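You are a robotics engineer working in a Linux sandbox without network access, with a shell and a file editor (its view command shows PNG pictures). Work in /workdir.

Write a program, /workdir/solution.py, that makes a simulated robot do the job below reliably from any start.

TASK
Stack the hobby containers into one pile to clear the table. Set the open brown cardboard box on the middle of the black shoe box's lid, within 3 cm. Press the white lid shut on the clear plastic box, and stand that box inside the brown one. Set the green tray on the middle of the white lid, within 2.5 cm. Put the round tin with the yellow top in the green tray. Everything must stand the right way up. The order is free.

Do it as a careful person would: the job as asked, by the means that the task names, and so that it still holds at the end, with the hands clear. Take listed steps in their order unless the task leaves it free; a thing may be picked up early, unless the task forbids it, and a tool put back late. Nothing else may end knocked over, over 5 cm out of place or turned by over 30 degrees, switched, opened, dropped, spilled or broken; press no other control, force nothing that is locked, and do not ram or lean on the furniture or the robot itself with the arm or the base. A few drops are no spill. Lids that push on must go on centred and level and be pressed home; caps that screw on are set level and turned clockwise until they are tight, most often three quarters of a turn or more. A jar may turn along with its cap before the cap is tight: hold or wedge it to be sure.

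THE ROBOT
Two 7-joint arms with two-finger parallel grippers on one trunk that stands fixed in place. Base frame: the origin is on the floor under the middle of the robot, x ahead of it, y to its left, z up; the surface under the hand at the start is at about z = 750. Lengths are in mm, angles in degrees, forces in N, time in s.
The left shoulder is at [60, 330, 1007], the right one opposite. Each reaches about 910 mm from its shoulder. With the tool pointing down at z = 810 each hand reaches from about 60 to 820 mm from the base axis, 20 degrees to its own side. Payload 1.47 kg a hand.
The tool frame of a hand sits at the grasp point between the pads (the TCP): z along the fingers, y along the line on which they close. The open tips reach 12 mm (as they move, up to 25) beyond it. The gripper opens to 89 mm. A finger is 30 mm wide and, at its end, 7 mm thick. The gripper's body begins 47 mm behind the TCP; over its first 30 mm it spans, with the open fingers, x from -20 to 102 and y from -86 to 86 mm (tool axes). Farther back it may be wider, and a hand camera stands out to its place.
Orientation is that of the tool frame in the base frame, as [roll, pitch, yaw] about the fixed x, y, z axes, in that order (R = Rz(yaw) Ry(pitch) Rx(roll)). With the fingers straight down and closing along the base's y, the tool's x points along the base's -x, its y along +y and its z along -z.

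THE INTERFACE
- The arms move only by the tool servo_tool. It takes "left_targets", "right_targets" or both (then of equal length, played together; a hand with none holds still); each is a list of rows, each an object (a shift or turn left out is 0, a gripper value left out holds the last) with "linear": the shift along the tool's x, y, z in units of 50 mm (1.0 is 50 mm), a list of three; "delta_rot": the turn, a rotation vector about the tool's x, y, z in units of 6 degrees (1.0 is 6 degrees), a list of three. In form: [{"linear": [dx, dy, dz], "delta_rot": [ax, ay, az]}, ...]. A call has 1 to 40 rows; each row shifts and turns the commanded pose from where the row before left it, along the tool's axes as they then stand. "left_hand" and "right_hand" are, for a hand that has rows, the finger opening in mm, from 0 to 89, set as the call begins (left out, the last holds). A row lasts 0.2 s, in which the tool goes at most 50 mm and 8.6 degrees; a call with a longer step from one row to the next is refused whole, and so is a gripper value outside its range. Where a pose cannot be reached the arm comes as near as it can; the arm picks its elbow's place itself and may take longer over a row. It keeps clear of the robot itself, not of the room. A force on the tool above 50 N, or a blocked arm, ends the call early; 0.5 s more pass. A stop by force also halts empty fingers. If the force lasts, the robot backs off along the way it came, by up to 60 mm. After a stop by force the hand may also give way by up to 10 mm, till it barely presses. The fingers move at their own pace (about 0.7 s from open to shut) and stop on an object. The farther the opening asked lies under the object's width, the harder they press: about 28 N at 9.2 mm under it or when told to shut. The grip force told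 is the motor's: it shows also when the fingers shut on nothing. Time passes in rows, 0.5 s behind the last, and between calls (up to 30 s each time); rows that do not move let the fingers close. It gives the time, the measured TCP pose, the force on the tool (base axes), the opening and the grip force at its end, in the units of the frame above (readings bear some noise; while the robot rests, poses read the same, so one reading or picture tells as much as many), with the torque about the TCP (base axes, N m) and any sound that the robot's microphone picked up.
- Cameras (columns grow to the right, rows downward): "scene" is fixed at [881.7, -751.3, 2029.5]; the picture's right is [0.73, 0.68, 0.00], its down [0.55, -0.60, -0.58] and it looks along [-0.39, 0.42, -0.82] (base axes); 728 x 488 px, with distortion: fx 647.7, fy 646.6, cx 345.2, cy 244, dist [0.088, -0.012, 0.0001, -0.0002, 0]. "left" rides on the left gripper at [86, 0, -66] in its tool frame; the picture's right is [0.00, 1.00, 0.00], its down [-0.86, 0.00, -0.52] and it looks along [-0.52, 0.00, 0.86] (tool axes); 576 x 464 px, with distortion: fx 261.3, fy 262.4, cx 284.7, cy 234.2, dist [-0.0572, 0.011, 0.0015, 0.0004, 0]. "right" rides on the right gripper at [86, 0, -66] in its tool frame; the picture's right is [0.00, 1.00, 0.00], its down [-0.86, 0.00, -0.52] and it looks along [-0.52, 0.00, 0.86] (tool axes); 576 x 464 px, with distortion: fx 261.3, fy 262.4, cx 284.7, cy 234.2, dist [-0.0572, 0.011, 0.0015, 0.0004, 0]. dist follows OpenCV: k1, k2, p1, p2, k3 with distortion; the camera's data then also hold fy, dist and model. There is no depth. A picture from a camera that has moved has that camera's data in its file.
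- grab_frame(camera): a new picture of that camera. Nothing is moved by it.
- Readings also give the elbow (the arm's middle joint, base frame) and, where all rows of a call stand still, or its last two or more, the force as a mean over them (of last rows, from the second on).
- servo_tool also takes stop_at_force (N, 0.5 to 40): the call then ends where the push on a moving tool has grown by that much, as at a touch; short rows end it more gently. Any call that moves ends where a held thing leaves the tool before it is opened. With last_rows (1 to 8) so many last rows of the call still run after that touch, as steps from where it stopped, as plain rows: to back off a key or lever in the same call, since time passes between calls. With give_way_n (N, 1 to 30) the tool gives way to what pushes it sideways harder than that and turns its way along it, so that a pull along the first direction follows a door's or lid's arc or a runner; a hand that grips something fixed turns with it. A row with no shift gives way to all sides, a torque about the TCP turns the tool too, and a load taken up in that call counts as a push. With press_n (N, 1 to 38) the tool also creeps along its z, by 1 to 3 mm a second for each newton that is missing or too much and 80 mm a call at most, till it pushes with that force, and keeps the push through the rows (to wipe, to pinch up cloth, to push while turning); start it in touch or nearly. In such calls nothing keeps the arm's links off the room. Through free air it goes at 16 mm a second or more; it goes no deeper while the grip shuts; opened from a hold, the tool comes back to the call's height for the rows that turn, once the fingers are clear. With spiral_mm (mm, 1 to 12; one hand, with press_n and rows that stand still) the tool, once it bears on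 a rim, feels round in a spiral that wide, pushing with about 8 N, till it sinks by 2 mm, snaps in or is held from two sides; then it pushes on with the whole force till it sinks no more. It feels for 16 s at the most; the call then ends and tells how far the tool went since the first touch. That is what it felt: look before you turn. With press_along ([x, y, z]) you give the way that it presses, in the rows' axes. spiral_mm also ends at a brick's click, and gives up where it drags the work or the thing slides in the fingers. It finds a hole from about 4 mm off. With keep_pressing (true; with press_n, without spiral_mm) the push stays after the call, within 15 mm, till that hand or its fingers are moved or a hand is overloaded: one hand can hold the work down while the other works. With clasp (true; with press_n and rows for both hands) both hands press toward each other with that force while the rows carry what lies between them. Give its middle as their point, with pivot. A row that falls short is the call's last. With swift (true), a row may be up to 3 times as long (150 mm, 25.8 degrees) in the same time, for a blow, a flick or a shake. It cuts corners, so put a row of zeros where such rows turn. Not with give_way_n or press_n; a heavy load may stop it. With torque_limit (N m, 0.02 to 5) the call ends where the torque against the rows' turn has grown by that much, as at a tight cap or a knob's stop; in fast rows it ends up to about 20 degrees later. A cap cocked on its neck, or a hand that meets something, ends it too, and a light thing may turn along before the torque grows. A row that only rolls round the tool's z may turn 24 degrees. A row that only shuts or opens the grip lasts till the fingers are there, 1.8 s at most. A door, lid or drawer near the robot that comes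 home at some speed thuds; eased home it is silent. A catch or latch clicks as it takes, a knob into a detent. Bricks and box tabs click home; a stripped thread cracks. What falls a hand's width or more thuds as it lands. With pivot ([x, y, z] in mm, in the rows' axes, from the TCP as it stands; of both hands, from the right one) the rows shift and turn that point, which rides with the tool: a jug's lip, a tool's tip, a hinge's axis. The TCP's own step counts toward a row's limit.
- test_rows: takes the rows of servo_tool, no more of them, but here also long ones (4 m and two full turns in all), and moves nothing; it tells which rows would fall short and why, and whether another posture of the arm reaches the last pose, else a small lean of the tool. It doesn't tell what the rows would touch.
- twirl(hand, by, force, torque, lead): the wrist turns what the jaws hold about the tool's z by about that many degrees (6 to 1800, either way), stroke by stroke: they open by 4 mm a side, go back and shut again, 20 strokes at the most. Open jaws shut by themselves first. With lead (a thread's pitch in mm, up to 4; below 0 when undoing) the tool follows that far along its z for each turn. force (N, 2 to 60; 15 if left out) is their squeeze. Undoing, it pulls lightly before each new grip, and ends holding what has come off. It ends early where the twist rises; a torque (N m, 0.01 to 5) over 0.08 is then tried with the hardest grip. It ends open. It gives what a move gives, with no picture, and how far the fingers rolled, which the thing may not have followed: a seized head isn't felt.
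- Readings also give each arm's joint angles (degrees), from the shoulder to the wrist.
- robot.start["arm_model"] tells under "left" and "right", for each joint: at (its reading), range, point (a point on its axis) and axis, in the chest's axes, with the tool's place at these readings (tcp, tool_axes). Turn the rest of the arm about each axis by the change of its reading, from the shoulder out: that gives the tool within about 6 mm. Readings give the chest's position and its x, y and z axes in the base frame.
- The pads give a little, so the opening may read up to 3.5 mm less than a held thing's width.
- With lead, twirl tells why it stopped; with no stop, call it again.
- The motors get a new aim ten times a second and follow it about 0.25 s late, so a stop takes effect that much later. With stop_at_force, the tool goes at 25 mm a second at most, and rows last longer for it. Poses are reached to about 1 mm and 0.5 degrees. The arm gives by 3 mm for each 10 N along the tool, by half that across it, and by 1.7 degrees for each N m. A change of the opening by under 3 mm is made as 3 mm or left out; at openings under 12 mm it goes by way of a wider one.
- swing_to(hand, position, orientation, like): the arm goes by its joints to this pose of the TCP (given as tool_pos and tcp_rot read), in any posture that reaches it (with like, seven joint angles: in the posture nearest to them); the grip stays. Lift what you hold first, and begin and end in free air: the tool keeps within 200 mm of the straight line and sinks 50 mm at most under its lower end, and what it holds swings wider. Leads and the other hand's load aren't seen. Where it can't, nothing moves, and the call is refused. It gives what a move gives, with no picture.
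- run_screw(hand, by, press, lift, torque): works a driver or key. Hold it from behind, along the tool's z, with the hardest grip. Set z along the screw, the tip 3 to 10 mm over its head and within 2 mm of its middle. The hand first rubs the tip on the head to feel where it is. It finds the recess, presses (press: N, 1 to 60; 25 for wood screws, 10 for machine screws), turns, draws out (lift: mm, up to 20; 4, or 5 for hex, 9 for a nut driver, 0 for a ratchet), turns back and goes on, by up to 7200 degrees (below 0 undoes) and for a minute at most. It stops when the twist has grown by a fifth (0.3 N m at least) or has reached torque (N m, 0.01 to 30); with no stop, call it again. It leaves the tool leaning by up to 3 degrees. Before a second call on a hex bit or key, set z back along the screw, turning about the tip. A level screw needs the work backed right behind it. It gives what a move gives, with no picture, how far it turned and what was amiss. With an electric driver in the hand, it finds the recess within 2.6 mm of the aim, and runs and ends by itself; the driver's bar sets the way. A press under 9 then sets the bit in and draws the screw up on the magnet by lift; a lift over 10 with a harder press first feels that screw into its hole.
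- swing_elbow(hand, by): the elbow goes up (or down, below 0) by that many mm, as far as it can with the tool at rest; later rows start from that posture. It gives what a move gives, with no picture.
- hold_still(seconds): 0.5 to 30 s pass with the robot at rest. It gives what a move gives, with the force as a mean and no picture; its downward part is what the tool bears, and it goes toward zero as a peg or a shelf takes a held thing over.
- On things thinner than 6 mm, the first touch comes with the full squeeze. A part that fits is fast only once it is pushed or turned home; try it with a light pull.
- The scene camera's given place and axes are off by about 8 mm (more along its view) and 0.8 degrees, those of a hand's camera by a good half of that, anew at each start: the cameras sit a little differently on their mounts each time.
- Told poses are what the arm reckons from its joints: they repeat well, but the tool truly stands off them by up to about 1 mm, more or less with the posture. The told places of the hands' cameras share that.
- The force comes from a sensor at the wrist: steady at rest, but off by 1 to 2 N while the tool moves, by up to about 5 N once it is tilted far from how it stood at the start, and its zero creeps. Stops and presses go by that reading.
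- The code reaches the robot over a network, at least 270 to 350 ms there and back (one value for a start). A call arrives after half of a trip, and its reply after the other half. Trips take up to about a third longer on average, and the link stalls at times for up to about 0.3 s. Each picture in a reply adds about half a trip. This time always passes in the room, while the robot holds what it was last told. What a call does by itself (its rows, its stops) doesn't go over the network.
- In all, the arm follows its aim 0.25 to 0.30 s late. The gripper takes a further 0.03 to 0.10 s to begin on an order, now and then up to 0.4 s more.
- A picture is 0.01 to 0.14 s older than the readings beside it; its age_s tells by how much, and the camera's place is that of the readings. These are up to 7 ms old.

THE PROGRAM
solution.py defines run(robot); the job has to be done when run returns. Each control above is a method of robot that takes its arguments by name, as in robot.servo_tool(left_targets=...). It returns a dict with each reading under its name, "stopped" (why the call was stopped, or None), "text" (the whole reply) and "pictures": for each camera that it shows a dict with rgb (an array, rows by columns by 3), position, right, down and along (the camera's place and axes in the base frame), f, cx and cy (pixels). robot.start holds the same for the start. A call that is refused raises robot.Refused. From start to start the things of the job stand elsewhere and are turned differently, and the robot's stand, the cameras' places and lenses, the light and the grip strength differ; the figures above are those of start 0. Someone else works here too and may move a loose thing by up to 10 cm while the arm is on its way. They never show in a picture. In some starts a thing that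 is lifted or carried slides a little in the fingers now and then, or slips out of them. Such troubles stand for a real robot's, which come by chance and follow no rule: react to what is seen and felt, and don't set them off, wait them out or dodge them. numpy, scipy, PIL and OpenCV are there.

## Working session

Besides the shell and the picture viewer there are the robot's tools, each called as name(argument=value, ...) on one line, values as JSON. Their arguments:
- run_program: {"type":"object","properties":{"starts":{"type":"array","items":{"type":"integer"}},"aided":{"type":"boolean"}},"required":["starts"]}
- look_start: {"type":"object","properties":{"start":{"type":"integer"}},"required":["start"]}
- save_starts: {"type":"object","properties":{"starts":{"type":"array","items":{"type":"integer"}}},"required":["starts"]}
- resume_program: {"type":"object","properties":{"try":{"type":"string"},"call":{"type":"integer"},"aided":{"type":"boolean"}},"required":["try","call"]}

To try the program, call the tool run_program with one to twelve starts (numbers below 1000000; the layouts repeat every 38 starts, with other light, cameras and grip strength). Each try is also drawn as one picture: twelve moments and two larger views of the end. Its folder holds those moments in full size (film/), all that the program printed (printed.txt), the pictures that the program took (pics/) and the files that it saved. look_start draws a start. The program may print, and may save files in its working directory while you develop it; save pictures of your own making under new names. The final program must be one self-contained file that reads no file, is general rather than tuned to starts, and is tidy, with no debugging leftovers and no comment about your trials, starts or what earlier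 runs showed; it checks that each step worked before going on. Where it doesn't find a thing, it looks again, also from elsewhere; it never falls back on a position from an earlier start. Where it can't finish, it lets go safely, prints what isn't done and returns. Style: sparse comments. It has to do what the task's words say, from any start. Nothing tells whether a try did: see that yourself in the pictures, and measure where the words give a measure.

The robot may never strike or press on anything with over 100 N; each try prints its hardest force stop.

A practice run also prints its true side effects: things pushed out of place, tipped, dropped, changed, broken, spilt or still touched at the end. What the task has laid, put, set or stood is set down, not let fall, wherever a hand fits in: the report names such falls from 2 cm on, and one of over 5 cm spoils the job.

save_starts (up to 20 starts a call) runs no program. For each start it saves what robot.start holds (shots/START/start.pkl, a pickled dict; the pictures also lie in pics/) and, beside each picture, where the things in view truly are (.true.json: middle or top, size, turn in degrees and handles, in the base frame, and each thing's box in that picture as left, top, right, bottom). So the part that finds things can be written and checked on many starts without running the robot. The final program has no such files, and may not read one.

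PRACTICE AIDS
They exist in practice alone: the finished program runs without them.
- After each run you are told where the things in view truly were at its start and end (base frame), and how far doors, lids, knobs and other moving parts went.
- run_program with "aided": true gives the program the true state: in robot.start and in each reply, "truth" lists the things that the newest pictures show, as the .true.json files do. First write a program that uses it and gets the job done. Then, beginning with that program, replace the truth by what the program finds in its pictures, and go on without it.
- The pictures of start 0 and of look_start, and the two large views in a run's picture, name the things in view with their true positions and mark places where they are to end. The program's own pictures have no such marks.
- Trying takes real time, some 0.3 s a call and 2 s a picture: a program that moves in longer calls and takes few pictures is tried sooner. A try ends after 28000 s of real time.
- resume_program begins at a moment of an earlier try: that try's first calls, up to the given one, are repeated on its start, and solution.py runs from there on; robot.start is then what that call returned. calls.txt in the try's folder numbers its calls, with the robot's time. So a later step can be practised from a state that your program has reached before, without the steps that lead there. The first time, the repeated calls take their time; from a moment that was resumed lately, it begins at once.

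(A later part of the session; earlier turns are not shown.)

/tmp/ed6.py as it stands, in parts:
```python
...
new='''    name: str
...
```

View /workdir/runs/077_start308/film.png

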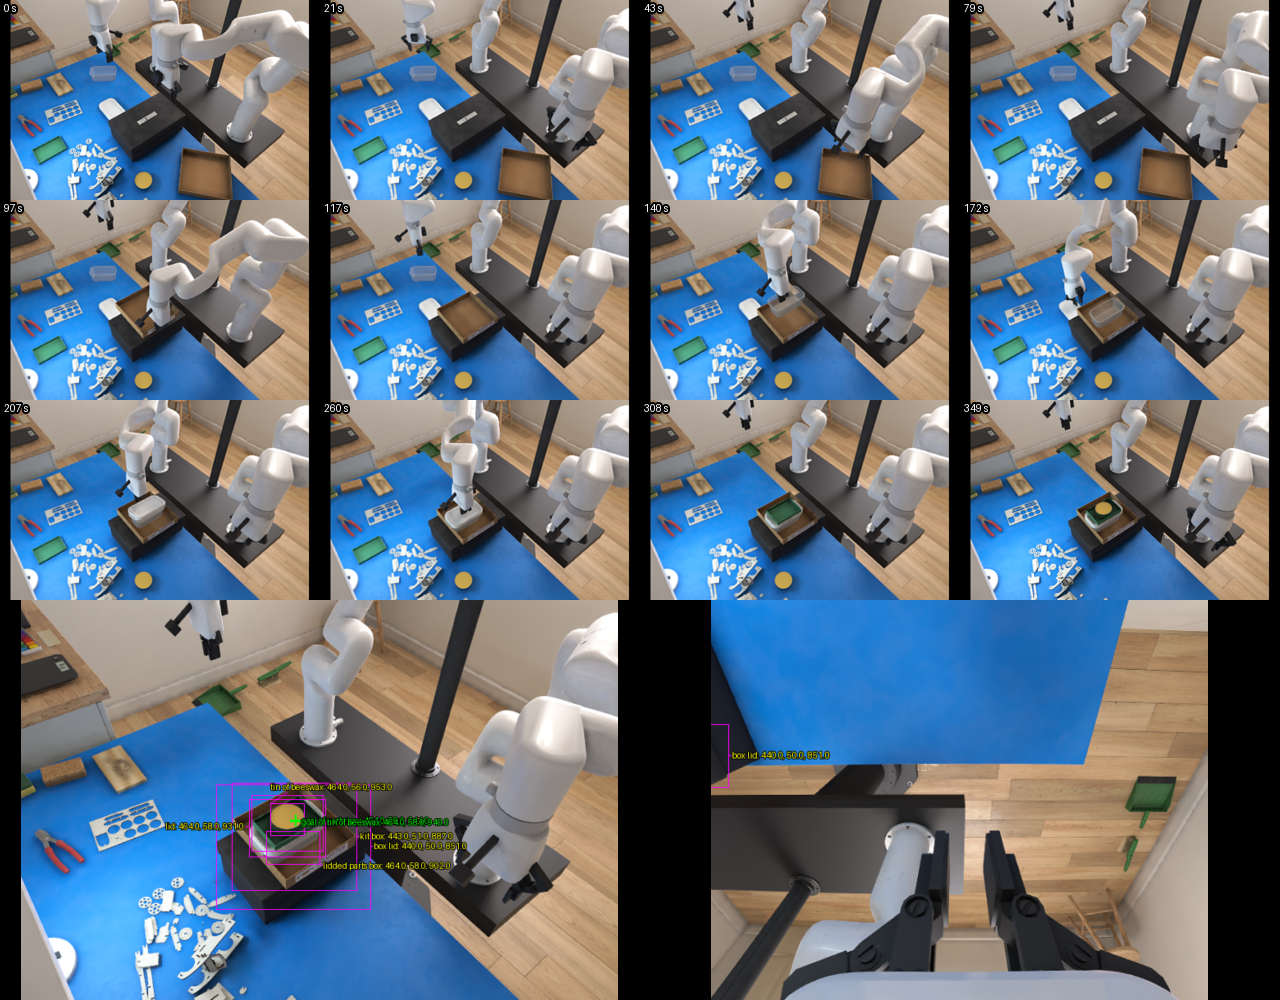

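View /workdir/runs/077_start303/film.png

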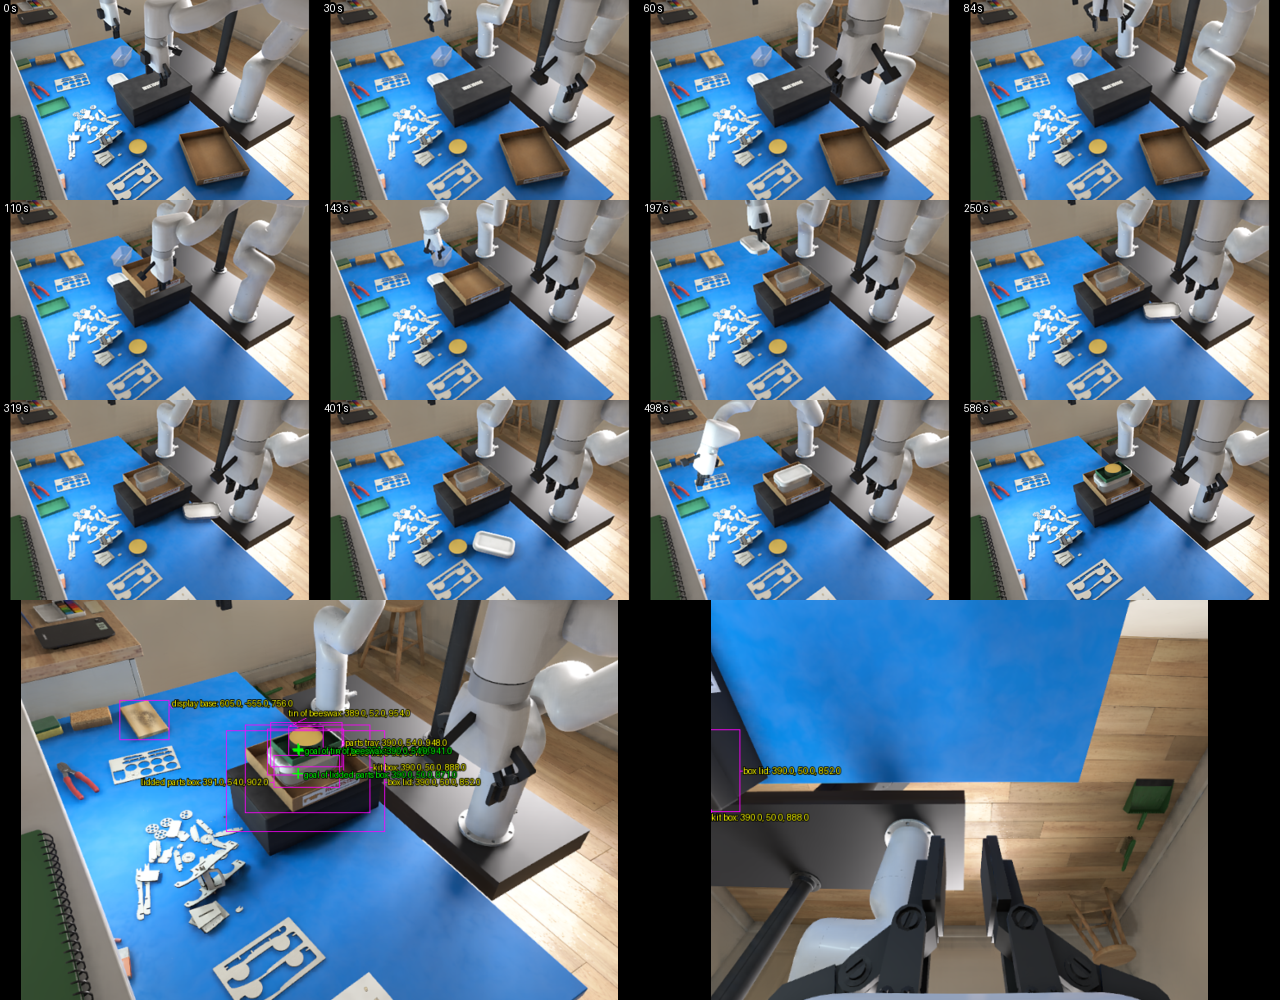

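```bash
cd /workdir && python3 - <<'E'
from PIL import Image, ImageDraw
import glob
out=Image.new('RGB',(4*400,3*330))
for i,s in enumerate(range(300,312)):
    fs=sorted(glob.glob(f'runs/077_start{s}/film/*'))
    if i==0: print(fs)
    im=Image.open(f'runs/077_start{s}/film.png').crop((20,600,620,1000)).crop((80,30,480,360))
    ImageDraw.Draw(im).text((4,4),str(s),fill=(255,0,0))
    out.paste(im,((i%4)*400,(i//4)*330))
out.save('/tmp/ends_077.png')
E
for s in $(seq 300 311); do echo "== $s"; tail -n 3 runs/077_start$s/printed.txt; done
```

```text
['runs/077_start300/film/00_0s.png', 'runs/077_start300/film/01_21s.png', 'runs/077_start300/film/02_44s.png', 'runs/077_start300/film/03_75s.png', 'runs/077_start300/film/04_91s.png', 'runs/077_start300/film/05_110s.png', 'runs/077_start300/film/06_135s.png', 'runs/077_start300/film/07_160s.png', 'runs/077_start300/film/08_190s.png', 'runs/077_start300/film/09_241s.png', 'runs/077_start300/film/10_289s.png', 'runs/077_start300/film/11_332s.png']
== 300
The pile is complete.
== 301
Trying again: the white lid slipped out.
Trying again: the green tray slipped out.
The pile is complete.
== 302
The pile is complete.
== 303
Trying again: the white lid slipped out.
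Trying again: the white lid slipped out.
The pile is complete.
== 304
Trying again: the white lid slipped out.
Trying again: the white lid slipped out.
The pile is complete.
== 305
Trying again: the green tray slipped out.
Trying again: the round tin slipped out.
The pile is complete.
== 306
The pile is complete.
== 307
The pile is complete.
== 308
The pile is complete.
== 309
Trying again: the white lid slipped out.
Trying again: the white lid slipped out.
The pile is complete.
== 310
The pile is complete.
== 311
The pile is complete.
```

View /tmp/ends_077.png

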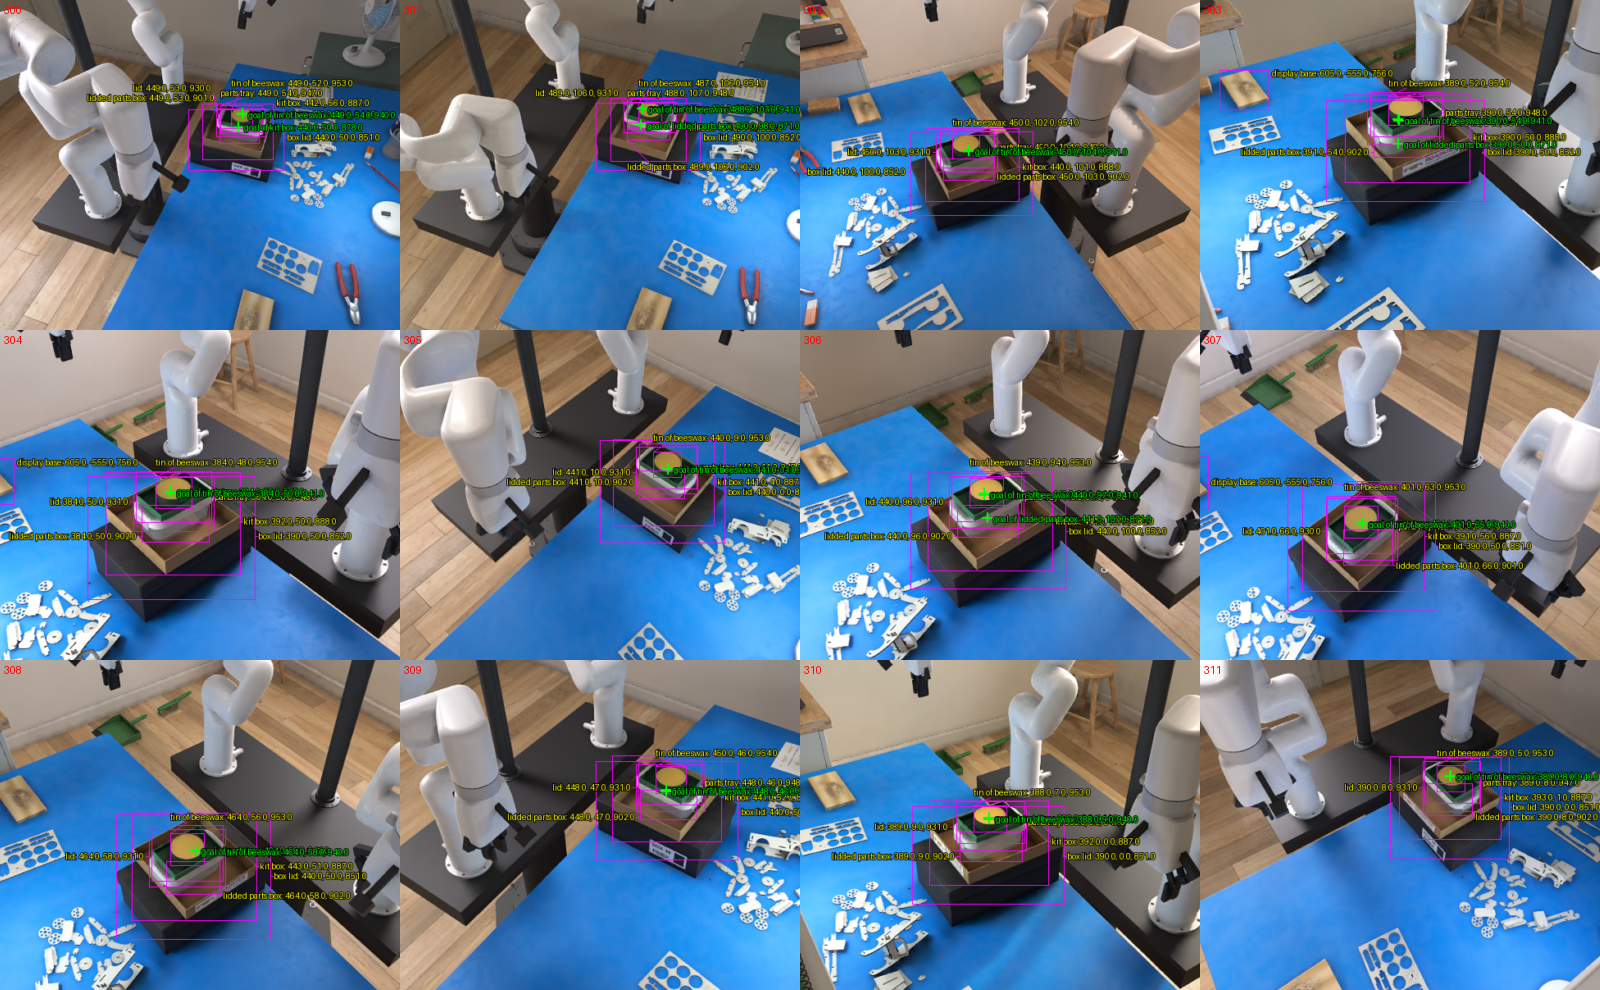

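```bash
cd /workdir && cat runs/077_start*/printed.txt | sort | uniq -c; grep -c slipped runs/077_start*/printed.txt
```

```text
     12 The pile is complete.
      2 Trying again: the brown box has been moved.
      1 Trying again: the brown box slipped out.
      2 Trying again: the green tray slipped out.
      1 Trying again: the round tin slipped out.
      8 Trying again: the white lid slipped out.
runs/077_start300/printed.txt:0
runs/077_start301/printed.txt:3
runs/077_start302/printed.txt:0
runs/077_start303/printed.txt:2
runs/077_start304/printed.txt:2
runs/077_start305/printed.txt:3
runs/077_start306/printed.txt:0
runs/077_start307/printed.txt:0
runs/077_start308/printed.txt:0
runs/077_start309/printed.txt:2
runs/077_start310/printed.txt:0
runs/077_start311/printed.txt:0
```

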